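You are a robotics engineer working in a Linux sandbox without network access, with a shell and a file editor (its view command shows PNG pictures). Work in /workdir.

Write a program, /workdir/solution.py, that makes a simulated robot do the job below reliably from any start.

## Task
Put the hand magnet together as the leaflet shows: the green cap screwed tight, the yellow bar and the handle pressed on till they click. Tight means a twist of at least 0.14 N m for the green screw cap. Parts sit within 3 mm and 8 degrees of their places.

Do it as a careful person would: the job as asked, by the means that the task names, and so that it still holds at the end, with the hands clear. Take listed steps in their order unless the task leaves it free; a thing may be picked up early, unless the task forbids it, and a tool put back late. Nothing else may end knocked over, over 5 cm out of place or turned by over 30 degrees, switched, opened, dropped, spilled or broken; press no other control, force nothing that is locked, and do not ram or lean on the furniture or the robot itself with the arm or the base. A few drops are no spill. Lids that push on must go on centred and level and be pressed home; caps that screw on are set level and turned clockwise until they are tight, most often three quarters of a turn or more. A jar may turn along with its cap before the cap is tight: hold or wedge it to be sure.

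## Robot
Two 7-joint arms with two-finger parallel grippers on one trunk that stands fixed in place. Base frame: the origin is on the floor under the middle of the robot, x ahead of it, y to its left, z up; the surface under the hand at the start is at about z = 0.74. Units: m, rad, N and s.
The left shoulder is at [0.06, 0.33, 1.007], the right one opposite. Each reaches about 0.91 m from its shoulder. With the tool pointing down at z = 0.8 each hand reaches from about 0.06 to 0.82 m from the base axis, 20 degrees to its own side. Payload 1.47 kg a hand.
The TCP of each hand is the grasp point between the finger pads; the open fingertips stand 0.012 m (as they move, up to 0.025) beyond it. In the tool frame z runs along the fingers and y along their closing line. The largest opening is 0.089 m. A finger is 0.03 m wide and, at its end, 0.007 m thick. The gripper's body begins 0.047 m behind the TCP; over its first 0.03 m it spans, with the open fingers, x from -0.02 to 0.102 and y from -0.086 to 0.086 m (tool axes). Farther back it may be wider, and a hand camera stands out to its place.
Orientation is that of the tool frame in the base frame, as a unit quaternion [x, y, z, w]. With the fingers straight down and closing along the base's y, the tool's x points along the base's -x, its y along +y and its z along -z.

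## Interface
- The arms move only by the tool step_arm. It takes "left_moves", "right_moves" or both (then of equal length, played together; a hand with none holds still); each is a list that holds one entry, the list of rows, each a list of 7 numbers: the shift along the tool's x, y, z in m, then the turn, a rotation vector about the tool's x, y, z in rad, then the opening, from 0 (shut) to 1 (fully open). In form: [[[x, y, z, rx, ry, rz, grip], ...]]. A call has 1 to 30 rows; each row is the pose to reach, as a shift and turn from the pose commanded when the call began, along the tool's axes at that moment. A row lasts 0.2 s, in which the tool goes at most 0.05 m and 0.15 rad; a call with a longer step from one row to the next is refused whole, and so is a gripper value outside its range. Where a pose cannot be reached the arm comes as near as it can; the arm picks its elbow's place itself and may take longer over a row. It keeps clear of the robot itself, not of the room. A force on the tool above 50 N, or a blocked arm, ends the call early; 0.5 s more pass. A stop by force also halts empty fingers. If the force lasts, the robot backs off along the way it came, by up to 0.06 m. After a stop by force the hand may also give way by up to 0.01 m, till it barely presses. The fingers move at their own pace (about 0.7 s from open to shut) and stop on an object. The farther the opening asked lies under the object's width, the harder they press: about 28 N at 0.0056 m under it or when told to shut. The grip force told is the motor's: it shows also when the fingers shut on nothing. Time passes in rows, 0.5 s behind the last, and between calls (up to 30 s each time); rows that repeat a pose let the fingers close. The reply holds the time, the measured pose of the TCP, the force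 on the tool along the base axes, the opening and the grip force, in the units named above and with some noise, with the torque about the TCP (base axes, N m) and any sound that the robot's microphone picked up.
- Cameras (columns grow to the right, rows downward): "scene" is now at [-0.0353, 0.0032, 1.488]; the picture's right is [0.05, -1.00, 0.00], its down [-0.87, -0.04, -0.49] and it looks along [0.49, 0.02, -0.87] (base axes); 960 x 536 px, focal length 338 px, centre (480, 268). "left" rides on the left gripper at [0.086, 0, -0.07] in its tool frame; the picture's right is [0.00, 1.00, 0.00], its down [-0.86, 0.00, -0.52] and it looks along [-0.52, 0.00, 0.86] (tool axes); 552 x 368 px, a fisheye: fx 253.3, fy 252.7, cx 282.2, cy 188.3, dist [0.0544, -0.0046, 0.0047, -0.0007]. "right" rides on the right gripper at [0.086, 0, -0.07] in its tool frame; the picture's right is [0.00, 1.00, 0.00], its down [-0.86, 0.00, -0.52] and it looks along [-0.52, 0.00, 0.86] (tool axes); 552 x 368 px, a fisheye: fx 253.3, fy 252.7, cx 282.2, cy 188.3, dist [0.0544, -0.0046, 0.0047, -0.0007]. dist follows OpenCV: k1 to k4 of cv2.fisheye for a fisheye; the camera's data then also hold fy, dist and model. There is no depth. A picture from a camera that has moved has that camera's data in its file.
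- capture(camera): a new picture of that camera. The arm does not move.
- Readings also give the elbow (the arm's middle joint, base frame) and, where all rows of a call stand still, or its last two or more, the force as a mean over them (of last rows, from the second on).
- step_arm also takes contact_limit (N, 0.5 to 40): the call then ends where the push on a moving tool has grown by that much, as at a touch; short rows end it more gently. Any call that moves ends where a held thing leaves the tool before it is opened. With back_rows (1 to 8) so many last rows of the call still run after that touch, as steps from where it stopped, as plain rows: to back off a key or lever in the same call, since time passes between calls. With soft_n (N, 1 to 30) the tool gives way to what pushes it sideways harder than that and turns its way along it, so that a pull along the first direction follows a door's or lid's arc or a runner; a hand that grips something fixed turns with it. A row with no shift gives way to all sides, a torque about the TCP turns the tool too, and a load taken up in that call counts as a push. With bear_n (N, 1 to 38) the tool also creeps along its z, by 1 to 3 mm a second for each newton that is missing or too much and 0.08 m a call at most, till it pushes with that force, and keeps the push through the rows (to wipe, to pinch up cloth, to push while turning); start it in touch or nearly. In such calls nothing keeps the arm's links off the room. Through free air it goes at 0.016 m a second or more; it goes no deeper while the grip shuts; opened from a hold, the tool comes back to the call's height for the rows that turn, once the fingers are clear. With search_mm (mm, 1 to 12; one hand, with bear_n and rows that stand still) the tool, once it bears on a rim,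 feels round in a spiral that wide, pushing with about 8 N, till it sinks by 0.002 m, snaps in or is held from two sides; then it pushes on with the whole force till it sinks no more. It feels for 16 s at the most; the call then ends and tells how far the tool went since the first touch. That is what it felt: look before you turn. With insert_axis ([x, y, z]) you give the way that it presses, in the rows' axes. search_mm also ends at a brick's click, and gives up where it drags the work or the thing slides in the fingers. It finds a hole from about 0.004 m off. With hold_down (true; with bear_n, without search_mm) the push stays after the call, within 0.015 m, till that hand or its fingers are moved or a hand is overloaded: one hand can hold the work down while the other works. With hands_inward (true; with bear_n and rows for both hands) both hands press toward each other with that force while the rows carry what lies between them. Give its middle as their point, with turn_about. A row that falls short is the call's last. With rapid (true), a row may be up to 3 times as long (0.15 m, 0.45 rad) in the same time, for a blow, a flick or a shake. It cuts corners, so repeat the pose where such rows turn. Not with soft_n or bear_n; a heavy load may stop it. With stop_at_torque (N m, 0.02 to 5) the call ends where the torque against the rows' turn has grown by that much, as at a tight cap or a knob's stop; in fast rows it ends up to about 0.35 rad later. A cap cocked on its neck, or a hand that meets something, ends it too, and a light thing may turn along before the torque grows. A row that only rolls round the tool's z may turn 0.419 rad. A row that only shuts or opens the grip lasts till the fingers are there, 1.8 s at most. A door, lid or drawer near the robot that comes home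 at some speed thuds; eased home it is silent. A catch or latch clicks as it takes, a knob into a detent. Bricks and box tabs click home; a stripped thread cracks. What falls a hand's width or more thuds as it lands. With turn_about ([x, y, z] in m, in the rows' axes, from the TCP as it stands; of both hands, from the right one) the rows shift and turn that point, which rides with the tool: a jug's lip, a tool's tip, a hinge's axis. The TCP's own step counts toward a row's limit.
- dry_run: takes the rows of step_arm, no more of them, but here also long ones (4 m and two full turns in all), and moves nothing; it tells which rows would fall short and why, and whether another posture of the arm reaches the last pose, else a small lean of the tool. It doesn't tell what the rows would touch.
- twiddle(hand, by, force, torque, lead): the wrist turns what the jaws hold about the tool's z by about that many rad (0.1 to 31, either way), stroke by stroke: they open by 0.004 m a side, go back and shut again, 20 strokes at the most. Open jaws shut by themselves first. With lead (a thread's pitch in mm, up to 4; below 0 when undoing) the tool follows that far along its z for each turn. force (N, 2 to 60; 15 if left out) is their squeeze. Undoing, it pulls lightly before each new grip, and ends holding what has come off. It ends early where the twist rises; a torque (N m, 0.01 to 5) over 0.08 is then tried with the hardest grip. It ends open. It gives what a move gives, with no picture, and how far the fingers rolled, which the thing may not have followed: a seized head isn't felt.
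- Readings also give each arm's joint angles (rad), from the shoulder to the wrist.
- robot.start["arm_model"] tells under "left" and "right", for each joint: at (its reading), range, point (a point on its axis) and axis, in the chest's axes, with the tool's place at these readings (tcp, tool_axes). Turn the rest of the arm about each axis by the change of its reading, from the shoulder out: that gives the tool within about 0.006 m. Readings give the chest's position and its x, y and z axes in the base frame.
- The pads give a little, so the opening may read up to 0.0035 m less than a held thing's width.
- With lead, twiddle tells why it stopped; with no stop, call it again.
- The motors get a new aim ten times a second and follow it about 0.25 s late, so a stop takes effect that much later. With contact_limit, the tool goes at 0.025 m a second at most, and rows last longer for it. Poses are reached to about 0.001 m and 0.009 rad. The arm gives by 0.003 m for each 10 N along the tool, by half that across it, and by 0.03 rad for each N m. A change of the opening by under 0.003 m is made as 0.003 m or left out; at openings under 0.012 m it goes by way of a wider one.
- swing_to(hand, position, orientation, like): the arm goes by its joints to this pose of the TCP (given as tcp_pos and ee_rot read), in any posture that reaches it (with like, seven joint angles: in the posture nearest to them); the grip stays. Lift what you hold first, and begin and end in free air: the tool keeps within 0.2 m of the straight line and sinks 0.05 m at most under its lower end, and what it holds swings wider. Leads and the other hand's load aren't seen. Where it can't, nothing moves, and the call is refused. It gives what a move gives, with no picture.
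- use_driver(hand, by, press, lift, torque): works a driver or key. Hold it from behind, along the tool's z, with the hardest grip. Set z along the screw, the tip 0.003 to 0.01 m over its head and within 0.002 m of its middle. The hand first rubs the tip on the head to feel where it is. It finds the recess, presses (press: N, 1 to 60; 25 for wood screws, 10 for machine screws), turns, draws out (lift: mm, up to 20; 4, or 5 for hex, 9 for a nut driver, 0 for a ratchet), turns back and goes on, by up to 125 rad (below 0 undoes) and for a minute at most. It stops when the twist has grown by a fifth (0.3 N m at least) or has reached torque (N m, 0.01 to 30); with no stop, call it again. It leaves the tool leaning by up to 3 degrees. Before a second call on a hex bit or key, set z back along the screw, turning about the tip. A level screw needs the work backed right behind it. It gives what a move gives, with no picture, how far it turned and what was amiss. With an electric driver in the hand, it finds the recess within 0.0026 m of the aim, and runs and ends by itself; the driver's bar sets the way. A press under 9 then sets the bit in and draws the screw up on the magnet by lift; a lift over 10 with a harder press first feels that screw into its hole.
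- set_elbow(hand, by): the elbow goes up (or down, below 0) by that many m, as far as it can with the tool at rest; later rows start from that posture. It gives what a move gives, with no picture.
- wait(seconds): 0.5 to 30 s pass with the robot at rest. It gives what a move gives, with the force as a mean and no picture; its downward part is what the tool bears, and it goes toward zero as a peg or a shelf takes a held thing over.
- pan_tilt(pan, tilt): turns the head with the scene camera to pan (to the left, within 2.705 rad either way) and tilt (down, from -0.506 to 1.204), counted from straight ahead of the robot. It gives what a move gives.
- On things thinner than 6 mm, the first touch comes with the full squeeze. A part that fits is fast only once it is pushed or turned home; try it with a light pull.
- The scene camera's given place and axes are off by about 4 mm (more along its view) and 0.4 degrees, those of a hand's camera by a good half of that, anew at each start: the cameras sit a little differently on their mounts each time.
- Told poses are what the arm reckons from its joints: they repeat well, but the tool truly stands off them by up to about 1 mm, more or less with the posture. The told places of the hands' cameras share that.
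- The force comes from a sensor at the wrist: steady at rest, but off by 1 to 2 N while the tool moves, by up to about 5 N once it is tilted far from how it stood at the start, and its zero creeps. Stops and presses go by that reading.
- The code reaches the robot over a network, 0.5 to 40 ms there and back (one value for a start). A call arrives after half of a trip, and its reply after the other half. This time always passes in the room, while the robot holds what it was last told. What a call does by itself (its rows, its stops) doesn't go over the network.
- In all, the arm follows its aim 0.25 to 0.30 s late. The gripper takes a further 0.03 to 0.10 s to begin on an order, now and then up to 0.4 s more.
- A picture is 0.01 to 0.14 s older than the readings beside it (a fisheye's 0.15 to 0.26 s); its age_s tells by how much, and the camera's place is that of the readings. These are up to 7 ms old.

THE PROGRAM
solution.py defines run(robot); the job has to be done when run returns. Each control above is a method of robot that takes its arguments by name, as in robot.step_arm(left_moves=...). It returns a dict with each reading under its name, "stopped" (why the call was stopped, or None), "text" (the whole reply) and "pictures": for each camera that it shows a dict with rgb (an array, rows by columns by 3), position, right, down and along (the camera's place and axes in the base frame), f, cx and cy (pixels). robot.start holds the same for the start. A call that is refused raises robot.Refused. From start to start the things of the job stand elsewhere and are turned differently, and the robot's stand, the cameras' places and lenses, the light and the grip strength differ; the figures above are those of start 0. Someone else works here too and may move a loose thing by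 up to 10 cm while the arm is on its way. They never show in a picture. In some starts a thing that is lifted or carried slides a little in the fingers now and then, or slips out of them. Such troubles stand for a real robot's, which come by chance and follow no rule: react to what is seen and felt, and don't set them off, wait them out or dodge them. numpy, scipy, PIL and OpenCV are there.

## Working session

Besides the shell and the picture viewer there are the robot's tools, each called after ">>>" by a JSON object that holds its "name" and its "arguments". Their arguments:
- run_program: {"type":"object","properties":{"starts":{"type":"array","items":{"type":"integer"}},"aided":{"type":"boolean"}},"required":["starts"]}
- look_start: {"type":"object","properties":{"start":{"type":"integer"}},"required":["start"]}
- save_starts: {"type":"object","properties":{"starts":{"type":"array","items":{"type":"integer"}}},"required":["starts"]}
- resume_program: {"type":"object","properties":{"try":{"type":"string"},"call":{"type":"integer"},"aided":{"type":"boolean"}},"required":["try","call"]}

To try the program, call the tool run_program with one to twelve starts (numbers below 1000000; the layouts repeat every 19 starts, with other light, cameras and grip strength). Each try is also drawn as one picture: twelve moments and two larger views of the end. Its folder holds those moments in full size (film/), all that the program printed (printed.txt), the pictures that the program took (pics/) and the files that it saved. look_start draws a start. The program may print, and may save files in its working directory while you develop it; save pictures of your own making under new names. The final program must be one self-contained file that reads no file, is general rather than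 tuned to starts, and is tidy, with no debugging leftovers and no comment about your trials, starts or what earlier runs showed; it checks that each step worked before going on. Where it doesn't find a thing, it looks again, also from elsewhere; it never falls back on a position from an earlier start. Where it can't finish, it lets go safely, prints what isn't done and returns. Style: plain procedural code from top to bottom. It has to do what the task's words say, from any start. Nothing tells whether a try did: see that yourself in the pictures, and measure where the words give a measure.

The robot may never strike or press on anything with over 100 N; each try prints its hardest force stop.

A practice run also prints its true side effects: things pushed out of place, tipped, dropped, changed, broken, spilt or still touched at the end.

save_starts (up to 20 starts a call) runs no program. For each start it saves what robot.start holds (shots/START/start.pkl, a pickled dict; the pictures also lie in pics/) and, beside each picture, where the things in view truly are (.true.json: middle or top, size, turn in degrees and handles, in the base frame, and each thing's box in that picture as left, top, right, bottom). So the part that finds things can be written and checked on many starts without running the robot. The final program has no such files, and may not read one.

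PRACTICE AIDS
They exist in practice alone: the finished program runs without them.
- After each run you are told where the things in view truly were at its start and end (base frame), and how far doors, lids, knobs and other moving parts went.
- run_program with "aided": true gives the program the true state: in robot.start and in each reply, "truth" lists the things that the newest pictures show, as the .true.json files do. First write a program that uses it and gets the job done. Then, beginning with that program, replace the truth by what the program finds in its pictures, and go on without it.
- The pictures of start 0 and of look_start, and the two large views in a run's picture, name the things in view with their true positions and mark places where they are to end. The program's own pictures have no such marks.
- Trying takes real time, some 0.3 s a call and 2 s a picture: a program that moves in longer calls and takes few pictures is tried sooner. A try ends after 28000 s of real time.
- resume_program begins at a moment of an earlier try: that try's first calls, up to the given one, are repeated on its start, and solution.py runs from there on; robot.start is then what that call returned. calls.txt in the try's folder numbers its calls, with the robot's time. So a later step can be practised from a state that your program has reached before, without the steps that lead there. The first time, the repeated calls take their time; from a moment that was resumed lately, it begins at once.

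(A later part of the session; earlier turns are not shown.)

```bash
cd /workdir && ls && wc -l src/*.py && cat src/10_geometry.py src/20_models.py
```

```text
aims.pkl
aims.py
build.py
cases.pkl
cases.py
dev.py
dev_hooks.py
digest.py
e1.py
ed.py
fix.pkl
geo.py
layouts.py
layouts2.py
lib0.py
lib1.py
m0.png
m1.png
m2.png
main0.py
main_collect.py
mont.py
o1.txt
o2.txt
ortho.py
pics
poses.pkl
rows.pkl
runs
searches.pkl
searches.py
shape.py
shots
show.py
solution.py
solution_021.py
solution_final1.py
src
src_018
src_019
src_027
start0
t1.py
t10.py
t11.py
t12.py
t13.py
t14.py
t15.py
t16.py
t17.py
t18.py
t19.py
t2.py
t20.py
t21.py
t22.py
t23.py
t24.py
t25.py
t26.py
t27.py
t28.py
t29.py
t3.py
t30.py
t31.py
t32.py
t4.py
t40.py
t41.py
t5.py
t50.py
t51.py
t52.py
t53.py
t54.py
t55.py
t6.py
t7.py
t8.py
t9.py
tries.py
tv.py
upcap.pkl
v.png
v1.png
vw.py
where0.pkl
where1.pkl
where13.pkl
where2.pkl
where3.pkl
where4.pkl
where5.pkl
where6.pkl
where7.pkl
where8.pkl
where9.pkl
  149 src/10_geometry.py
   83 src/20_models.py
  264 src/30_vision.py
  203 src/40_motion.py
  181 src/50_looking.py
  180 src/60_planning.py
  407 src/70_job.py
 1467 total
"""Puts the hand magnet together: rod, magnet, buffer, spring, cap, bar, handle."""
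import itertools

import cv2
import numpy as np
from scipy.spatial.transform import Rotation

X, Y, Z = np.eye(3)


# ---------------------------------------------------------------- poses (4 x 4 matrices)

def unit(v):
    return v / (np.linalg.norm(v, axis=-1, keepdims=True) + 1e-12)


def first(items):
    return items[0]


def pose(shift=(0, 0, 0), turn=(0, 0, 0)):
    T = np.eye(4)
    T[:3, :3] = Rotation.from_rotvec(turn).as_matrix()
    T[:3, 3] = shift
    return T


def frame(x, y, z, origin):
    return np.r_[np.array([x, y, z, origin]).T, [[0, 0, 0, 1]]]


def turned(axis, degrees):
    return pose(turn=axis * np.radians(degrees))


def carry(T, points):
    """The points moved by a pose, or by each of many poses."""
    return points @ np.swapaxes(T[..., :3, :3], -1, -2) + (T[:3, 3] if T.ndim == 2 else T[:, None, :3, 3])


def turn_of(T):
    return Rotation.from_matrix(T[..., :3, :3]).as_rotvec()


def nudged(T, shift, turn=(0, 0, 0)):
    """T shifted, and turned about its own origin, both along the base axes."""
    return pose(T[:3, 3] + shift, turn) @ pose(-T[:3, 3]) @ T


def alike(T, U, metres, degrees):
    way = np.linalg.inv(T) @ U
    return np.linalg.norm(way[:3, 3]) < metres and np.linalg.norm(turn_of(way)) < np.radians(degrees)


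def turn_between(a, b):
    axis = np.cross(a, b)
    return unit(axis + 1e-9 * X) * np.arctan2(np.linalg.norm(axis), a @ b)


# ---------------------------------------------------------------- solids, in mm

def box(low, high, bevel=0, T=np.eye(4)):
    low, high = np.array(low) / 1e3, np.array(high) / 1e3
    return dict(frame=T @ pose((low + high) / 2), half=abs(high - low) / 2 - bevel / 1e3,
                bevel=bevel / 1e3, ring=-1.0)


def tube(start, end, radius, bore=0):
    start, end = np.array(start) / 1e3, np.array(end) / 1e3
    ring = (radius + bore) / 2e3 if bore else 0.0
    return dict(frame=pose((start + end) / 2, turn_between(Z, unit(end - start))),
                half=np.array([radius / 1e3 - ring, 1.0, np.linalg.norm(end - start) / 2]),
                bevel=0.0, ring=ring)


def disc(low, high, radius, bore=0, at=(0, 0)):
    return tube((*at, low), (*at, high), radius, bore)


def placed(solids, T):
    return [dict(solid, frame=T @ solid["frame"]) for solid in solids]


def distance_to(solids):
    """Gives the function that tells how far points lie outside these solids."""
    inverse = np.linalg.inv([solid["frame"] for solid in solids]).astype(np.float32)
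    axes, origin = inverse[:, :3, :3].transpose(1, 0, 2), inverse[:, :3, 3].T[..., None]
    half, bevel, ring = (np.float32([solid[key] for solid in solids]).T[..., None]
                         for key in ("half", "bevel", "ring"))

    def distance(points):
        q = abs(axes @ points.reshape(-1, 3).T.astype(np.float32) + origin)
        q[0] = np.where(ring < 0, q[0], abs(np.sqrt(q[0] ** 2 + q[1] ** 2) - ring))
        q -= half
        outside = np.sqrt((np.maximum(q, 0) ** 2).sum(0)) + np.minimum(q.max(0), 0)
        return (outside - bevel).min(0).reshape(points.shape[:-1])

    return distance


def spread(half, step):
    count = max(1, round(2 * half / step))
    return (np.arange(count) + 0.5) / count * 2 * half - half


def outline(solids, step):
    """Rows of point, direction and radius: sharp edges (radius 0) and the axes of round sides.
    Seams where two solids meet flush are left out."""
    rows = []
    for solid in solids:
        half, ring, own = solid["half"], solid["ring"], []
        if ring < 0:
            for along, u, v in ((X, Y, Z), (Y, Z, X), (Z, X, Y)):
                own += [[*(s * along + half * (i * u + j * v)), *along, radius]
                        for s in spread(half @ along, step) for i in (-1, 1) for j in (-1, 1)
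                        for radius in {solid["bevel"], -solid["bevel"]}]
        else:
            for radius in (ring + half[0], ring - half[0])[:1 + (ring > 0)]:
                own += [[radius * np.cos(a), radius * np.sin(a), z, -np.sin(a), np.cos(a), 0, 0]
                        for a in spread(np.pi, step / radius) for z in (-half[2], half[2])]
            own += [[0, 0, z, 0, 0, 1, side * (ring + half[0])]
                    for z in spread(half[2], step) for side in (-1, 1)]
        own = np.array(own)
        rows.append(np.c_[carry(solid["frame"], own[:, :3]),
                          own[:, 3:6] @ solid["frame"][:3, :3].T, own[:, 6]])
    rows = np.vstack(rows)
    across = unit(np.cross(rows[:, 3:6], (0.3, 0.5, 0.8)))
    around = [np.cos(a) * across + np.sin(a) * np.cross(rows[:, 3:6], across) for a in spread(np.pi, 0.4)]
    inside = (distance_to(solids)(rows[:, :3] + 0.00025 * np.array(around)) < 0).mean(0)
    return rows[(rows[:, 6] != 0) | (abs(inside - 0.5) > 0.13)]


def skin(solids, step):
    """Points all over the surfaces of these solids."""
    points = []
    for solid in solids:
        half = solid["half"] + solid["bevel"]
        if solid["ring"] >= 0:
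            half = half * X + solid["ring"] * (X + Y) + half[0] * Y + half * Z
        ticks = [np.linspace(-h, h, int(2 * h / step + 1e-6) + 2) for h in half]
        grid = np.stack(np.meshgrid(*ticks), -1).reshape(-1, 3)
        grid = grid[(abs(grid) > half - 1e-6).any(1)]
        if solid["ring"] >= 0:
            grid[:, :2] = unit(grid[:, :2]) * abs(grid[:, :2]).max(1, keepdims=True)
            grid = grid[np.hypot(*grid[:, :2].T) >= solid["ring"] - solid["half"][0]]
        points.append(carry(solid["frame"], grid))
    return np.vstack(points)


# ---------------------------------------------------------------- the things of the job

TABLE_Z, BOARD_Z = 0.740, 0.749
TABLE = [dict(box((-212, -900, -60), (600, 900, -9)), ground=True)]
BOARD = [dict(solid, ground=True) for solid in (box((-119.3, -278.5, -9), (119.3, 278.5, 0.7)),
                                                box((34, 104, 0.7), (86, 156, 7)),
                                                disc(0, 3, 27, at=(-30, -200)))]
BOARD += [box((-5, -35, 0.7), (65, 35, 20))] + [
    disc(0, height, 3.5, at=at) for at, height in
    (((-10, 210), 10), ((-50, 130), 7), ((-60, 50), 16), ((-60, -60), 8), ((60, -120), 14))]
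CAN_SEAT = pose((0.03, 0, 0.0015))
LEAFLETS = [box((0, -900, 0), (150, 500, 285), T=pose((0.135, 0, -0.009)) @ turned(Y, 15))]
TRUNK = [box((-150, -270, 0), (110, 270, 1080))]
CAN = [disc(0, 62, 23, 20.6)]
SOLIDS = dict(
    rod=[disc(0, 3.6, 19), disc(3.6, 102.7, 3.75), disc(102.7, 104, 2.65)],
    magnet=[disc(0.7, 11.7, 19, 4.9)],
    buffer=[disc(0.7, 8.9, 14, 4.5)],
    spring=[disc(0.4, 33, 7.7, 5.8)],
    cap=[disc(10.5, 15.8, 26.3, 4.5), disc(1.2, 10.5, 26.3, 23.5), disc(0.6, 1.2, 29.6, 23.5)],
    bar=[box((-20.6, -8.3, 10.3), (20.6, 8.3, 20), bevel=3.5), disc(0.7, 10.3, 7.7, 5)],
    handle=[tube((-26, 0, 105.3), (26, 0, 105.3), 8.7), disc(0.6, 11.2, 30.3, 27.5)]
    + [tube((side * x0, 0, z0), (side * x1, 0, z1), 1.5) for side in (-1, 1)
       for x0, z0, x1, z1 in ((30, 8, 35, 29), (35, 29, 35, 99), (35, 99, 29, 105.3))])


def tip_reach(width):
    """How far the fingertips stand beyond the TCP at this opening."""
    return np.interp(width, (0, .022, .036, .0486, .062, .076, .0889),
                     (.0248, .0251, .0245, .0232, .0205, .0168, .0124))


def fingers(width):
    y, z = width * 500, tip_reach(width) * 1e3
    return [box((-16, side * y, z - back), (16, side * (y + thick), z - front))
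            for side in (-1, 1) for front, back, thick in ((0, 11, 7), (11, 43, 12))]


def hand_body(width):
    y, z = width * 500, tip_reach(width) * 1e3
    return ([tube((0, side * (y + 12), z - 44), (0, side * (y + 34), z - 72), 14) for side in (-1, 1)]
            + [box((-25, -53, -75), (25, 53, -46)), box((-38, -53, -155), (38, 53, -75)),
               box((-58, -20, -120), (-30, 20, -83)), disc(-200, -155, 42)])


EYE = np.array([0.086, 0, -0.07])
CAMERA_BODY = [box((73, -14, -98), (111, 14, -64)), tube((35, 0, -122), (90, 0, -92), 9)]


def make_model(solids, step, colour=None, tinted=1, rests=()):
    """A thing's solids with its outline and skin. The first `tinted` solids have its colour;
    rests lists how it may lie, as (lean in degrees, count of headings, their span)."""
    model = dict(solids=solids, edges=outline(solids, step), skin=skin(solids, 2 * step), colour=colour,
                 round=all(solid["ring"] >= 0 and solid["frame"][2, 2] > 0.999 for solid in solids))
    if colour:
        points = skin(solids[:tinted], 0.002)
        middle = points.mean(0)
        cloud = np.random.default_rng(0).uniform(points.min(0) - 0.012, points.max(0) + 0.012, (20000, 3))
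        gap = distance_to(solids[:tinted])(cloud)
        model.update(middle=middle, core=cloud[gap < 0][:40], halo=cloud[abs(gap - 0.01) < 0.002][:30],
                     size=min(0.04, np.linalg.norm(points - middle, axis=1).max()),
                     extent=np.linalg.norm(model["skin"] - middle, axis=1).max(),
                     tint=0.3 if colour in ("light", "grey") else 0.7, rests=[])
        for lean, count, span in rests:
            for heading in np.arange(count) * span / count:
                T = turned(Z, heading) @ turned(X, lean) @ pose(-middle)
                model["rests"].append(pose(-Z * carry(T, model["skin"])[:, 2].min()) @ T)
    return model


RING_RESTS = ((0, 1, 360), (30, 6, 360), (90, 6, 180))
MODELS = dict(
    board=make_model(BOARD, 0.004),
    can=make_model(CAN, 0.002),
    cap=make_model(SOLIDS["cap"], 0.003, "green", 3, ((0, 1, 360), (25, 6, 360), (102, 12, 360), (180, 1, 360))),
    handle=make_model(SOLIDS["handle"], 0.003, "green", 1, ((0, 12, 180), (100, 36, 360))),
    rod=make_model(SOLIDS["rod"], 0.0025, "yellow", 2, ((0, 1, 360), (99, 36, 360))),
    bar=make_model(SOLIDS["bar"], 0.0015, "yellow", 2, ((0, 12, 180), (90, 24, 360), (180, 12, 180))),
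    magnet=make_model(SOLIDS["magnet"], 0.002, "dark", 1, RING_RESTS),
    buffer=make_model(SOLIDS["buffer"], 0.002, "light", 1, RING_RESTS),
    spring=make_model(SOLIDS["spring"], 0.0015, "grey", 1, ((0, 1, 360), (90, 12, 180))))
```

```bash
cd /workdir && cat src/70_job.py
```

```text
# ---------------------------------------------------------------- taking and setting parts

ORDER = ("rod", "magnet", "buffer", "spring", "cap", "bar", "handle")
AS_TAKEN = (0.0004, 0.002, 0.0004, 0.002, 0.012, 0.001)
AS_SLID = (0.003, 0.001, 0.003, 0.01, 0.1, 0.005)
AS_KNOWN = (0.0005, 0.0005, 1e-6, 1e-6, 1e-6, 1e-6)
ON_CAN = (0.003, 0.003, 0.003, 0.03, 0.03, 0.1)
SET_ON = (0.002, 0.002, 0.0005, 0.01, 0.01, 0.1)
INNER = ("magnet", "buffer", "spring")
CAP_WIDTH = 0.0527
EMPTY = 0.002
TIGHT = 0.18
MAGNET_DARK = -1.38  # the can is darker inside than this only while the magnet is uppermost

# Height of the top over the foot, width there, and how far down the fingers take it to turn it.
TOPS = dict(bar=(0.02, 0.0166, 0.008), handle=(0.114, 0.0174, 0.014))

# Offsets of the aim, toward the camera and across, for when a part meets the work.
OFFSETS = np.array([(0, 0), (1, 0), (-1, 0), (2, 0), (-2, 0), (0, 1), (0, -1), (3, 0), (-3, 0),
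                    (1.3, 1.3), (-1.3, -1.3), (-1.3, 1.3), (1.3, -1.3)]) * 0.0011


def holding(plan):
    return -0.004 < reading(plan["side"], "opening") - plan["width"] < 0.003


def let_go(side, width):
    """Opens the fingers a little and draws the hand back along them."""
    set_fingers(side, width + LOOSENING)
    hands[side]["load"] = []
    glide(side, backed_off(tool(side))[0], pace=0.012)


def take(name, plan):
    """Grips a part where it lies; tells whether the hand has it."""
    side = plan["side"]
    make_way(side)
    set_fingers(side, plan["opening"])
    if not (travel(side, backed_off(where[name] @ plan["grasp"])[0], plan["joints"]) and still_there(name, look(side))):
        return False
    glide(side, where[name] @ plan["grasp"], pace=0.003, contact_limit=4)
    if still_there(name, look(side)) and alike(tool(side), where[name] @ plan["grasp"], 0.004, 4):
        offset = (np.linalg.inv(where[name] @ plan["grasp"]) @ tool(side))[:3, 3]
        glide(side, tool(side) @ pose(-offset * Y))
        set_fingers(side, 0)
        forget(name, doubted=reading(side, "opening") < EMPTY)
        if holding(plan):
            plan.update(grasp=plan["grasp"] @ pose(offset * (X + Z)), taken=tool(side))
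            hands[side]["load"] = placed(MODELS[name]["solids"], np.linalg.inv(plan["grasp"]))
            return True
    elif name in where:
        forget(name)
    let_go(side, plan["opening"] - LOOSENING)
    return False


def put_down(side):
    """Lowers the hand's load till it touches, or till the hand's body nearly does, and lets go."""
    width = float(reading(side, "opening"))
    load, body = (carry(tool(side), skin(solids, 0.005))[:, 2].min()
                  for solids in (hands[side]["load"], hand_body(width) + CAMERA_BODY))
    way = max(TABLE_Z - 0.003 - load, BOARD_Z + 0.005 - body)
    glide(side, nudged(tool(side), way * Z), pace=0.002, contact_limit=3)
    let_go(side, width)


def lay_aside(name, plan):
    """Lays a held part down on a free piece of the board, or else back where it lay."""
    side = plan["side"]
    for T, joints in free_places(name, plan) + [(plan["taken"], plan["joints"])]:
        if travel(side, nudged(T, 0.025 * Z), joints) or reading(side, "opening") < EMPTY:
            break
    last_seen[name] = carry(tool(side) @ np.linalg.inv(plan["grasp"]), MODELS[name]["middle"])
    if reading(side, "opening") > EMPTY:
        put_down(side)
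    hands[side]["load"] = []


def make_room(name):
    """Lays aside the nearest loose part beside one that the hand can't get at; failing that,
    it doubts what it saw."""
    gaps = {other: distance_to(placed(MODELS[other]["solids"], where[other]))(middle_of(name)[None])[0]
            for other in ORDER if other not in (name, *fitted)}
    for other in sorted(gaps, key=gaps.get):
        plan = gaps[other] < 0.08 and plan_for(other, [], False)
        if plan:
            log_plan(other, plan)  #DEV
            if take(other, plan):
                lay_aside(other, plan)
            return
    forget(name, doubted=True)


def receiver(name):
    """The thing that a part goes on or into, and the middle of its top."""
    goal = dict(rod="can", handle="cap").get(name, "rod")
    return goal, carry(where[goal], Z * MODELS[goal]["skin"][:, 2].max())


def beside_load(name, side, T):
    """T, shifted so that the held part doesn't hide the thing that it goes on."""
    toward = unit((carry(T, EYE) - receiver(name)[1]) * (X + Y))
    for shift in (0, 0.012, 0.024, 0.036, -0.03, -0.06):
        sight = np.linspace(carry(T, EYE) + shift * toward, receiver(name)[1], 40)
        if distance_to(placed(hands[side]["load"], nudged(T, shift * toward)))(sight).min() > 0.005:
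            return nudged(T, shift * toward)
    return T


def in_hand(name, plan, view):
    """Score and pose of a held part: as the plan has it, unless a slide in the fingers fits the
    picture clearly better. A spring's coils offer edges all over, so there it takes more."""
    model, cover, T = MODELS[name], bench(), tool(plan["side"]) @ np.linalg.inv(plan["grasp"])
    axes = pose(carry(T, plan["point"]), turn_of(tool(plan["side"])))
    twist = (X if name == "handle" else Y) * min(0.3, 0.012 / model["extent"])
    kept = fit(model, T, [view], AS_TAKEN, cover, axes, (3, 2, 1.5, 1))
    finds = [(edge_score(model, kept, [view], cover), 0, kept)]
    for x, z, sign in itertools.product((0, -0.005, 0.005), (0, 0.005, 0.01), (0, -1, 1)):
        slid = axes @ pose((x, 0, z), sign * twist)
        U = fit(model, slid @ np.linalg.inv(axes) @ T, [view], AS_SLID, cover, slid)
        way = np.linalg.norm(carry(U, model["skin"]) - carry(kept, model["skin"]), axis=1).mean()
        handicap = (0.04 + 0.16 * ramp(way, 0, 0.012)) * (2.5 if name == "spring" else 1)
        finds.append((edge_score(model, U, [view], cover), handicap, U))
    score, _, U = max(finds, key=lambda find: find[0] - find[1])
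    log("in hand", name, np.round([finds[0][0], score], 2), log_way(np.linalg.inv(axes) @ U @ np.linalg.inv(T) @ axes))  #DEV
    log_part("held", name, U)  #DEV
    return score, U


def off_axis(name, view, load):
    """How far off the can's axis the thing that a part goes on is seen to be. The can, or the cap
    on it, is fitted first and the rod from there, for it has little play in them."""
    outer = "cap" if "cap" in fitted else "can"
    T = fit(MODELS[outer], where[outer], [view], AS_KNOWN, bench(outer) + load, reaches=(3, 2, 1.5, 1))
    log_part("goal %.2f" % edge_score(MODELS[outer], T, [view], bench(outer) + load), outer, T)  #DEV
    if receiver(name)[0] == "rod":
        T = nudged(where["rod"], (T - where[outer])[:3, 3])
        T = fit(MODELS["rod"], T, [view], AS_KNOWN, bench("rod") + load, reaches=(2, 1.5, 1))
        log_part("goal %.2f" % edge_score(MODELS["rod"], T, [view], bench("rod") + load), "rod", T)  #DEV
    return (T - where["can"])[:3, 3] * (X + Y)


def take_aim(name, plan):
    """Holds the part upright over the can and looks; where it has slid far, the plan is made anew.
    Gives the tool's pose in the part's frame and how far off the can's axis the part has to
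    go, or None if it can't go on from this grip."""
    side = plan["side"]
    for _ in range(4):
        above = beside_load(name, side, on_can(HEIGHTS[name]["look"], plan["heading"]) @ plan["grasp"])
        if plan["merit"] < HOPELESS or not approach(side, above, plan["set_joints"]) or not holding(plan):
            return None
        view = look(side)
        score, T = in_hand(name, plan, view)
        if score < 0.3:
            return None
        grasp = np.linalg.inv(T) @ tool(side)
        hands[side]["load"] = placed(MODELS[name]["solids"], np.linalg.inv(grasp))
        if alike(grasp, plan["grasp"], 0.006, 5):
            return grasp, off_axis(name, view, placed(MODELS[name]["solids"], T))
        plan.update(with_setting(name, dict(plan, grasp=grasp, merit=0)))
        log("NOTE replan%.0f" % plan["merit"])  #DEV
    return None


def set_on(name, plan):
    """Takes the held part to the can and lowers it into place; tells whether it went on."""
    side, heights = plan["side"], HEIGHTS[name]
    for ahead, across in OFFSETS:
        aim = take_aim(name, plan)
        if aim is None:
            return False
        (grasp, aside), low = aim, release_height(name, dict(plan, grasp=aim[0]))
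        centred = on_can(0, plan["heading"]) @ grasp
        sideways = unit(np.cross(Z, carry(centred, EYE) - on_can(0)[:3, 3]))
        shift = aside + ahead * np.cross(sideways, Z) + across * sideways
        free = (glide(side, nudged(centred, shift + heights["look"] * Z))
                and glide(side, nudged(centred, shift + (heights["entry"] + 0.015) * Z), 0.005, contact_limit=4)
                and glide(side, nudged(centred, shift + max(low, heights["on"] - 0.012) * Z), 0.0015, contact_limit=3))
        foot = (tool(side) @ np.linalg.inv(grasp))[2, 3]
        log("thread", name, ahead, across, "foot %.4f low %.4f" % (foot, low))  #DEV
        if not holding(plan):
            return False
        if foot < heights["on"]:
            if free:
                glide(side, nudged(centred, shift * (name not in INNER) + low * Z), 0.002, contact_limit=3)
            return True
        glide(side, nudged(centred, shift + heights["look"] * Z), 0.015)
    return False


def colour_at(view, colour, points):
    return np.median(sample(view["colours"][colour], project(view, points)[None]))


def heading_of(T):
    return np.degrees(np.arctan2(T[1, 0], T[0, 0]))


def on_seat(name, T):
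    """The pose of a part at its seat on the can, headed as T is."""
    return on_can(HEIGHTS[name]["seat"], heading_of(T))


def seated(name, plan):
    """Looks at the can from above; tells whether the part has come to its seat there."""
    side, seat = plan["side"], on_can(HEIGHTS[name]["seat"], plan["heading"])
    make_way(side)
    set_fingers(side, 0.066)
    go_to(side, wound_back(side, on_can(0.98 if name == "handle" else 0.92) @ DOWN, 4.5 * (name == "cap")))
    view = look(side)
    score, T = refit(name, seat, [view], ON_CAN)
    log_part("sitting %.2f" % score, name, T)  #DEV
    there = score > (0.3 if name == "rod" else 0.42) and alike(T, seat, 0.011, 20)
    if name in ("magnet", "buffer"):
        shaft = where["rod"][:3, 3] + np.outer((0.04, 0.045, 0.05, 0.055), Z)
        mouth = carry(where["can"], skin([disc(61, 62, 14, 12)], 0.004))
        there = (colour_at(view, "brightness", mouth) < MAGNET_DARK) == (name == "magnet")
        log("ring", name, colour_at(view, "yellow", shaft), colour_at(view, "yellow", mouth), colour_at(view, "brightness", mouth))  #DEV
        if colour_at(view, "yellow", shaft) < 0.3:
            where[name] = refit(name, on_can(BOARD_Z + 0.064), [view], ON_CAN)[1]
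            return False
    if there:
        where[name] = on_seat(name, T)
    return there


def bear(side, force, shift=(0, 0, 0)):
    """Pushes along the fingers with this force, and keeps pushing after the call."""
    return send(side, [[*(shift @ tool(side)[:3, :3]), 0, 0, 0]] * 8, bear_n=force)


def roll(side, angle, pace, **options):
    count = int(np.ceil(abs(angle) / pace))
    return send(side, np.outer(np.arange(1, count + 1) / count, [0, 0, 0, 0, 0, angle]), **options)


def over_cap(side):
    """Looks at the cap from above; gives its pose and the tool's pose for a stroke on it."""
    above = wound_back(side, where["cap"] @ pose(Z * 0.06) @ DOWN, 4.5)
    set_fingers(side, CAP_WIDTH + 0.014)
    go_to(side, above)
    score, cap = refit("cap", where["cap"], [look(side)], ON_CAN)
    log_part("over %.2f" % score, "cap", cap)  #DEV
    return cap, pose(cap[:3, 3] + Z * (0.0045 + tip_reach(CAP_WIDTH)), turn_of(above))


def cap_stroke(side, grip):
    """Turns the cap clockwise, bearing down so that the can can't turn along; tells whether it got tight."""
    glide(side, grip, pace=0.004, contact_limit=4)
    set_fingers(side, 0)
    rest, twist, turn = reading(side, "wrist_torque")[2], 0, 0
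    bear(side, 30)
    while twist < TIGHT and turn < 4.4:
        left = TIGHT + 0.05 - (reading(side, "wrist_torque")[2] - rest)
        free = roll(side, 1.5, 0.1, bear_n=30, stop_at_torque=float(max(0.02, left)))
        twist, turn = reading(side, "wrist_torque")[2] - rest if free else TIGHT, turn + 1.5
    bear(side, 1)
    set_fingers(side, CAP_WIDTH + 0.014)
    return twist >= TIGHT


def screw_cap(side):
    """Screws the cap down; tells whether it is tight, level and at its seat."""
    cap, grip = over_cap(side)
    for _ in range(8):
        if not cap_stroke(side, grip):
            roll(side, -4.5, 0.4)
            grip[2, 3] = max(grip[2, 3] - 0.0014, HEIGHTS["cap"]["seat"] + 0.0045 + tip_reach(CAP_WIDTH))
            continue
        cap, grip = over_cap(side)
        if cap[2, 3] < HEIGHTS["cap"]["seat"] + 0.002 and cap[2, 2] > np.cos(np.radians(4)):
            return True
    return False


def turn_straight(name, side):
    """Turns the loosely set bar or handle along the board; tells whether it stands so."""
    top, width, depth = TOPS[name]
    for _ in range(4):
        wrong = (final_heading() - heading_of(where[name]) + 90) % 180 - 90
        log("heading", name, wrong)  #DEV
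        if abs(wrong) < 2.5:
            return True
        grips = np.array([where[name] @ pose(Z * (top - depth + tip_reach(width))) @ turned(Z, flip) @ DOWN
                          for flip in (0, 180)])
        grip = grips[abs(postures(side, grips @ turned(Z, -wrong / 2))[0][:, 6]).argmin()]
        set_fingers(side, width + 0.02)
        go_to(side, nudged(grip, 0.03 * Z))
        seen = refit(name, where[name], [look(side)], SET_ON)[1]
        log_part("to turn", name, seen)  #DEV
        turn = np.degrees(turn_of(seen @ np.linalg.inv(where[name]))[2])
        grip = nudged(grip, (seen - where[name])[:3, 3] * (X + Y)) @ turned(Z, -turn)
        glide(side, grip, pace=0.003, contact_limit=3)
        set_fingers(side, width - 0.002)
        glide(side, grip @ turned(Z, turn - wrong))
        let_go(side, width + 0.012)
        seen = refit(name, nudged(seen, 0, Z * np.radians(wrong - turn)), [look(side)], SET_ON)[1]
        log_part("turned", name, seen)  #DEV
        where[name] = pose((*seen[:2, 3], HEIGHTS[name]["seat"]), turn_of(seen) * Z)
    return False


def press_home(name, side):
    """Presses on the bar or handle with shut fingers, harder and harder; tells whether it snapped."""
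    set_fingers(side, 0)
    presses = np.array([where[name] @ pose(Z * (TOPS[name][0] + tip_reach(0))) @ turned(Z, flip) @ DOWN
                        for flip in (0, 180)])
    press = presses[np.argmax(presses[:, :3, 0] @ tool(side)[:3, 0])]
    if not approach(side, nudged(press, 0.015 * Z)):
        return False
    glide(side, nudged(press, -0.006 * Z), pace=0.0015, contact_limit=2)
    touch, snaps = tool(side)[:3, 3], link["snaps"]
    for force in (10, 17, 24, 31, 38, 38):
        if link["snaps"] == snaps:
            bear(side, force, (touch - tool(side)[:3, 3] + 0.00015 * reading(side, "force")) * (X + Y))
    if link["snaps"] == snaps:
        send(side, np.outer((1, 2, 3, 3, 3), [0, 0, 0.001, 0, 0, 0]))
    glide(side, nudged(tool(side), 0.055 * Z), pace=0.005)
    return link["snaps"] > snaps


def click_on(name, side):
    """Sets the bar or handle straight and presses it home, looking afresh if it doesn't snap."""
    for _ in range(3):
        if turn_straight(name, side) and press_home(name, side):
            return True
        set_fingers(side, 0.05)
        seen = refit(name, on_seat(name, where[name]), [look(side)], SET_ON)[1]
        log_part("unsnapped", name, seen)  #DEV
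        where[name] = pose((*seen[:2, 3], HEIGHTS[name]["seat"]), turn_of(seen) * Z)
    return False


def deliver(name, plan):
    """Brings a held part to its seat, or else lays it aside; tells whether it is seated.
    A part that slips out is sought on the bench first, and then on the can."""
    side = plan["side"]
    if "heading" in plan and set_on(name, plan):
        last_seen[name] = on_can(0)[:3, 3]
        let_go(side, plan["width"])
        return seated(name, plan)
    if reading(side, "opening") > EMPTY:
        lay_aside(name, plan)
        return False
    hands[side]["load"], last_seen[name] = [], tool(side)[:3, 3]
    log("LOST", name, tool(side)[:3, 3])  #DEV
    search_from(last_seen[name])
    return name not in where and "heading" in plan and seated(name, plan)


def put_on(name):
    """Gets a part from the bench onto the can; gives the hand that did it. Where it lies
    too awkwardly for that, it is first laid elsewhere."""
    failed = []
    for _ in range(15):
        find_missing()
        plan = plan_for(name, failed, True) or plan_for(name, failed, False)
        log_plan(name, plan)  #DEV
        if plan is None:
            make_room(name)
            continue
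        grip = where[name] @ plan["grasp"]
        if not take(name, plan):
            failed.append(grip)
        elif deliver(name, plan):
            fitted.append(name)
            return plan["side"]
    raise RuntimeError(f"the {name} could not be put on")


def start_up(robot):
    link.update(robot=robot, reply=robot.start, snaps=0)
    for state in (where, fitted, last_seen, doubts):
        state.clear()
    for side, sign in (("left", 1), ("right", -1)):
        hands[side] = dict(model=robot.start["arm_model"][side], sign=sign, aim=told_tool(side), load=[],
                           chest=frame(*robot.start["chest axes"], robot.start["chest position"]),
                           width=float(reading(side, "opening")), fix=np.eye(4), drift=np.eye(4))


def fit_part(name):
    side = put_on(name)
    if name == "cap" and not screw_cap(side):
        raise RuntimeError("the cap did not get tight")
    if name in ("bar", "handle") and not click_on(name, side):
        raise RuntimeError(f"the {name} did not click")


def run(robot):
    start_up(robot)
    to_do = list(ORDER)
    try:
        if not restore(robot):  #DEV
            search_views(survey_board())  #UNDENT
        to_do = [name for name in ORDER if name not in fitted]  #DEV
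        while to_do:
            checkpoint(to_do[0])  #DEV
            fit_part(to_do[0])
            to_do.pop(0)
    except (RuntimeError, robot.Refused) as trouble:
        print(f"Not done: {', '.join(to_do)} ({trouble}).")
        log_trouble()  #DEV
    for side in hands:
        if hands[side]["load"]:
            put_down(side)
        park(side)
    log_end()  #DEV
```

```bash
cd /workdir && cat src/60_planning.py
```

```text
# ---------------------------------------------------------------- planning how to take and set a part

ALL_ROUND = range(0, 360, 15)

# Where a part may be gripped: a frame on it, its width there, and the headings of the closing line.
HOLDS = dict(
    rod=[(pose(Z * height), 0.0076, ALL_ROUND) for height in (0.094, 0.082, 0.07)],
    magnet=[(pose(Z * 0.0062), 0.0378, ALL_ROUND)],
    buffer=[(pose(Z * 0.0048), 0.028, ALL_ROUND)],
    spring=[(pose(Z * 0.024), 0.0152, ALL_ROUND), (pose(Z * 0.017), 0.0152, ALL_ROUND),
            (pose(Z * 0.0167) @ turned(X, 90), 0.033, (0, 180))],
    cap=[(pose(Z * 0.0095), 0.0527, ALL_ROUND), (pose(Z * 0.001), 0.059, ALL_ROUND)],
    bar=[(pose(Z * 0.015), 0.0413, (90, 270)), (pose(Z * 0.015), 0.0166, (0, 180)),
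         (pose(Z * 0.0103) @ turned(X, 90), 0.0195, (0, 180))],
    handle=[(pose(Z * 0.1053) @ turned(Y, 90), 0.0174, range(0, 360, 10))])

# Heights of a part's foot over the board: where it is looked at before it goes on, where it can
# first meet the work, under which it is surely on, how low it is taken at most, and where it ends.
HEIGHTS = {name: dict(zip(("look", "entry", "on", "lowest", "seat"), BOARD_Z + np.array(mm) / 1e3))
           for name, mm in dict(rod=(88, 64, 52, 3, 6), magnet=(150, 110, 90, 56, 8.5),
                                buffer=(142, 110, 90, 56, 20.5), spring=(132, 110, 90, 40, 29.5),
                                cap=(178, 110, 67, 56, 54), bar=(132, 110, 105.5, 97, 101),
                                handle=(135, 71, 63, 52, 56)).items()}
TIPPING = dict(bar=72, cap=-138)  # degrees by which a part that lies upside down must be tipped
STAND_OFF = 0.045
LOOSENING = 0.008
HOPELESS = -50


def merit_of(plan):
    return plan["merit"]


def upside_down(T):
    return T[2, 2] < -0.5


def on_can(height, heading=0):
    """The upright pose on the can's axis at this height."""
    return pose((*where["can"][:2, 3], height)) @ turned(Z, heading)


def deepen(name, tools, width, opening):
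    """How deep the hold can lie between the pads for each tool pose; below 0 where they don't fit."""
    near = [solid for solid in bench(name) if distance_to([solid])(tools[:1, :3, 3])[0] < 0.08]
    ground = distance_to([solid for solid in near if solid.get("ground")] + TRUNK)
    things = distance_to([solid for solid in near if not solid.get("ground")] + TRUNK)
    own = distance_to(placed(MODELS[name]["solids"], where[name]))
    shut, wide = (skin(fingers(w), 0.005) - Z * tip_reach(width) for w in (width, opening))
    depth = np.full(len(tools), 0.012)
    for _ in range(5):
        inner, outer = (carry(tools, points) + (depth[:, None] * tools[:, :3, 2])[:, None] for points in (shut, wide))
        lack = -np.min([ground(inner).min(1) - 0.0012, ground(outer).min(1) - 0.0012, own(outer).min(1) - 0.0015,
                        own(inner).min(1) + 0.0008, things(outer).min(1) - 0.003], 0)
        depth -= np.maximum(lack, 0) / -tools[:, 2, 2]
    return np.where(lack < 0.0004, depth, -1)


def grasps(name):
    """The ways in which the fingers fit round a part as it lies, each with its merit for taking
    the part and its fitness for setting it on: from above, in the camera's sight. A cap that lies
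    upside down is best taken at a slant, which leaves the hand more way to tip it."""
    T, found = where[name], []
    for rank, (hold, width, headings) in enumerate(HOLDS[name]):
        tools = np.array([T @ hold @ turned(Z, heading) @ turned(Y, lean) @ DOWN
                          for heading in headings for lean in range(-180, 180, 15)])
        tools = tools[(tools[:, 2, 2] < (-0.4 if upside_down(T) else -0.5)) & (abs(tools[:, 2, 1]) < 0.65)]
        if not len(tools):
            continue
        slants = 4 * tools[:, 2, 2] + upside_down(T) * (20 * (1 - tools[:, 2, 0]) if name == "cap" else 3 * rank)
        best = np.argsort(slants + 1.5 * tools[:, :3, 2] @ T[:3, 2])[:80]
        tools, slants = tools[best], slants[best]
        sights = clear_sight(name, carry(tools, EYE - np.outer((0.015, 0.015 + STAND_OFF), Z))).min(1)
        for spare, aside in itertools.product((0.016, 0.008), (0, -0.008, 0.008, -0.012, 0.012)):
            shifted = tools @ pose(X * aside)
            depths = deepen(name, shifted, width, width + spare)
            merits = 3 * ramp(depths, 0, 0.007) - slants + 80 * spare - (aside / 0.011) ** 2 + 5 * sights
            for U, merit, depth in zip(shifted, merits, depths):
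                grasp = np.linalg.inv(T) @ U @ pose(Z * (depth - tip_reach(width)))
                unfit = (grasp[2, 2] > 0.3 or (name != "handle" and abs(grasp[2, 1]) > 0.5)
                         or (name == "rod" and grasp[2, 0] > 0.1) or (name == "cap" and rank > 0))
                fitness = 3 * ramp(unit(carry(grasp, EYE))[2], 0, 0.5) - 1.5 * grasp[2, 2] - 0.25 * rank - 100 * unfit
                if depth > 0.001:
                    found.append(dict(merit=merit, fitness=fitness, grasp=grasp, point=hold[:3, 3],
                                      width=width, opening=width + spare))
    return found


def release_height(name, plan):
    """How low a part can be taken before the opened hand comes near the can or the board."""
    points = carry(plan["grasp"], hand_skin(plan["width"] + LOOSENING))
    distance = distance_to(bench(*[part for part in HOLDS if part not in fitted]))
    for height in HEIGHTS[name]["lowest"] + np.arange(0, 0.06, 0.0015):
        if distance(carry(on_can(height, plan.get("heading", 0)), points)).min() > 0.002:
            break
    return height


def room_and_ease(side, tools, widths, solids, solids_for_fingers):
    """For rows of tool poses that are passed in turn: the joints for the first, and a merit
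    from the room round hand and arm and the ease of the posture, very low where it won't do."""
    distance = distance_to(solids)
    finger_distance = distance_to([solid for solid in solids_for_fingers if not solid.get("ground")])
    tips = np.array([skin(fingers(width), 0.006) for width in widths])
    body = np.array([skin(hand_body(width) + CAMERA_BODY, 0.015) for width in widths])
    (joints, cost), gap = postures(side, tools[:, 0]), np.ones(len(tools))
    for goals in tools.transpose(1, 0, 2, 3):
        reached, awkward = reach_for(side, goals, joints)
        cost = np.maximum(cost, awkward + 1e3 * (abs(reached - joints)[:, :6].max(1) > 1))
        gap = np.min([gap, finger_distance(carry(goals, tips)).min(1), distance(carry(goals, body)).min(1) - 0.003,
                      arm_clearance(side, reached, distance) / 2], 0)
    return joints, 2 * ramp(gap, 0, 0.012) - 0.3 * cost - 100 * (gap < 0.002)


def backed_off(T):
    return [T @ pose(-Z * back) for back in (STAND_OFF, STAND_OFF / 2, 0)]


def final_heading():
    """Bar and handle end up along the board's length."""
    return np.degrees(turn_of(where["board"])[2]) + 90


def with_setting(name, plan):
    """The plan with the best heading from which to set the part on the can."""
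    heights, headings = HEIGHTS[name], final_heading() + np.array(ALL_ROUND)
    low = max(release_height(name, plan), heights["seat"])
    tools = np.array([[on_can(heights["look"], heading) @ plan["grasp"],
                       *backed_off(on_can(low, heading) @ plan["grasp"])] for heading in headings])
    joints, merit = room_and_ease(plan["side"], tools, [plan["width"] + LOOSENING],
                                  obstacles(name), obstacles(name, "can", *fitted))
    merit += (name in ("bar", "handle")) * abs(np.cos(np.radians(ALL_ROUND)))
    best = merit.argmax()
    return dict(plan, heading=headings[best], set_joints=joints[best],
                merit=plan["merit"] + merit[best] - 100 * (low > heights["on"]) - 15 * (low - heights["seat"]))


def plan_for(name, failed, setting):
    """The best way to take a part, unlike the tool poses that failed, with the way to set it on
    the can if asked; or None."""
    options = [dict(plan, merit=plan["merit"] + setting * plan["fitness"]
                    - 2 * sum(alike(where[name] @ plan["grasp"], T, 0.008, 25) for T in failed))
               for plan in grasps(name)]
    options = sorted((plan for plan in options if plan["merit"] > HOPELESS), key=merit_of, reverse=True)
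    for start in range(0, min(len(options), 300), 50):
        batch, plans = options[start:start + 50], []
        tools = np.array([backed_off(where[name] @ plan["grasp"]) for plan in batch])
        openings = [plan["opening"] for plan in batch]
        for side in hands:
            joints, merits = room_and_ease(side, tools, openings, obstacles(), obstacles(name))
            takes = [dict(plan, side=side, joints=angles, merit=plan["merit"] + merit)
                     for plan, angles, merit in zip(batch, joints, merits) if merit > HOPELESS]
            plans += [with_setting(name, plan) if setting else plan for plan in sorted(takes, key=merit_of)[-3:]]
        if plans and max(map(merit_of, plans)) > HOPELESS:
            return max(plans, key=merit_of)
    return None


def free_places(name, plan):
    """The best tool poses, with their joints, for laying a held part on a free piece of the board:
    a quarter turn round from how it lay, and tipped so that it falls over if it lay upside down."""
    taken, headings = plan["taken"], (90, -90)
    if upside_down(taken @ np.linalg.inv(plan["grasp"])):
        lean = np.degrees(np.arcsin(taken[2, 0]))
        taken, headings = taken @ turned(Y, np.clip(lean + TIPPING.get(name, 0), -80, 75) - lean), range(0, 360, 45)
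    load = carry(np.linalg.inv(plan["grasp"]), MODELS[name]["skin"])
    spots = carry(where["board"], grid(np.linspace(-0.06, 0.06, 5), np.linspace(-0.2, 0.2, 15), 0)).reshape(-1, 3)
    tools = []
    for heading in headings:
        T = turned(Z, heading) @ taken
        points, body = carry(T, load), carry(T, skin(hand_body(plan["opening"]) + CAMERA_BODY, 0.015))
        foot = (points.min(0) + points.max(0)) / 2 * (X + Y) + min(points[:, 2].min(), body[:, 2].min() - 0.007) * Z
        tools += [pose(spot - foot) @ T for spot in spots]
    tools = np.array(tools)
    loads = carry(tools, load)
    room = distance_to(bench()[2:])(loads - (loads[..., 2].min(1) - BOARD_Z)[:, None, None] * Z).min(1)
    joints, merit = room_and_ease(plan["side"], np.array([backed_off(T) for T in tools]), [plan["opening"]],
                                  obstacles(), obstacles())
    merit += 6 * ramp(room, 0, 0.04) - 100 * (room < 0.003)
    return [(tools[k], joints[k]) for k in np.argsort(-merit)[:8] if merit[k] > HOPELESS]
```

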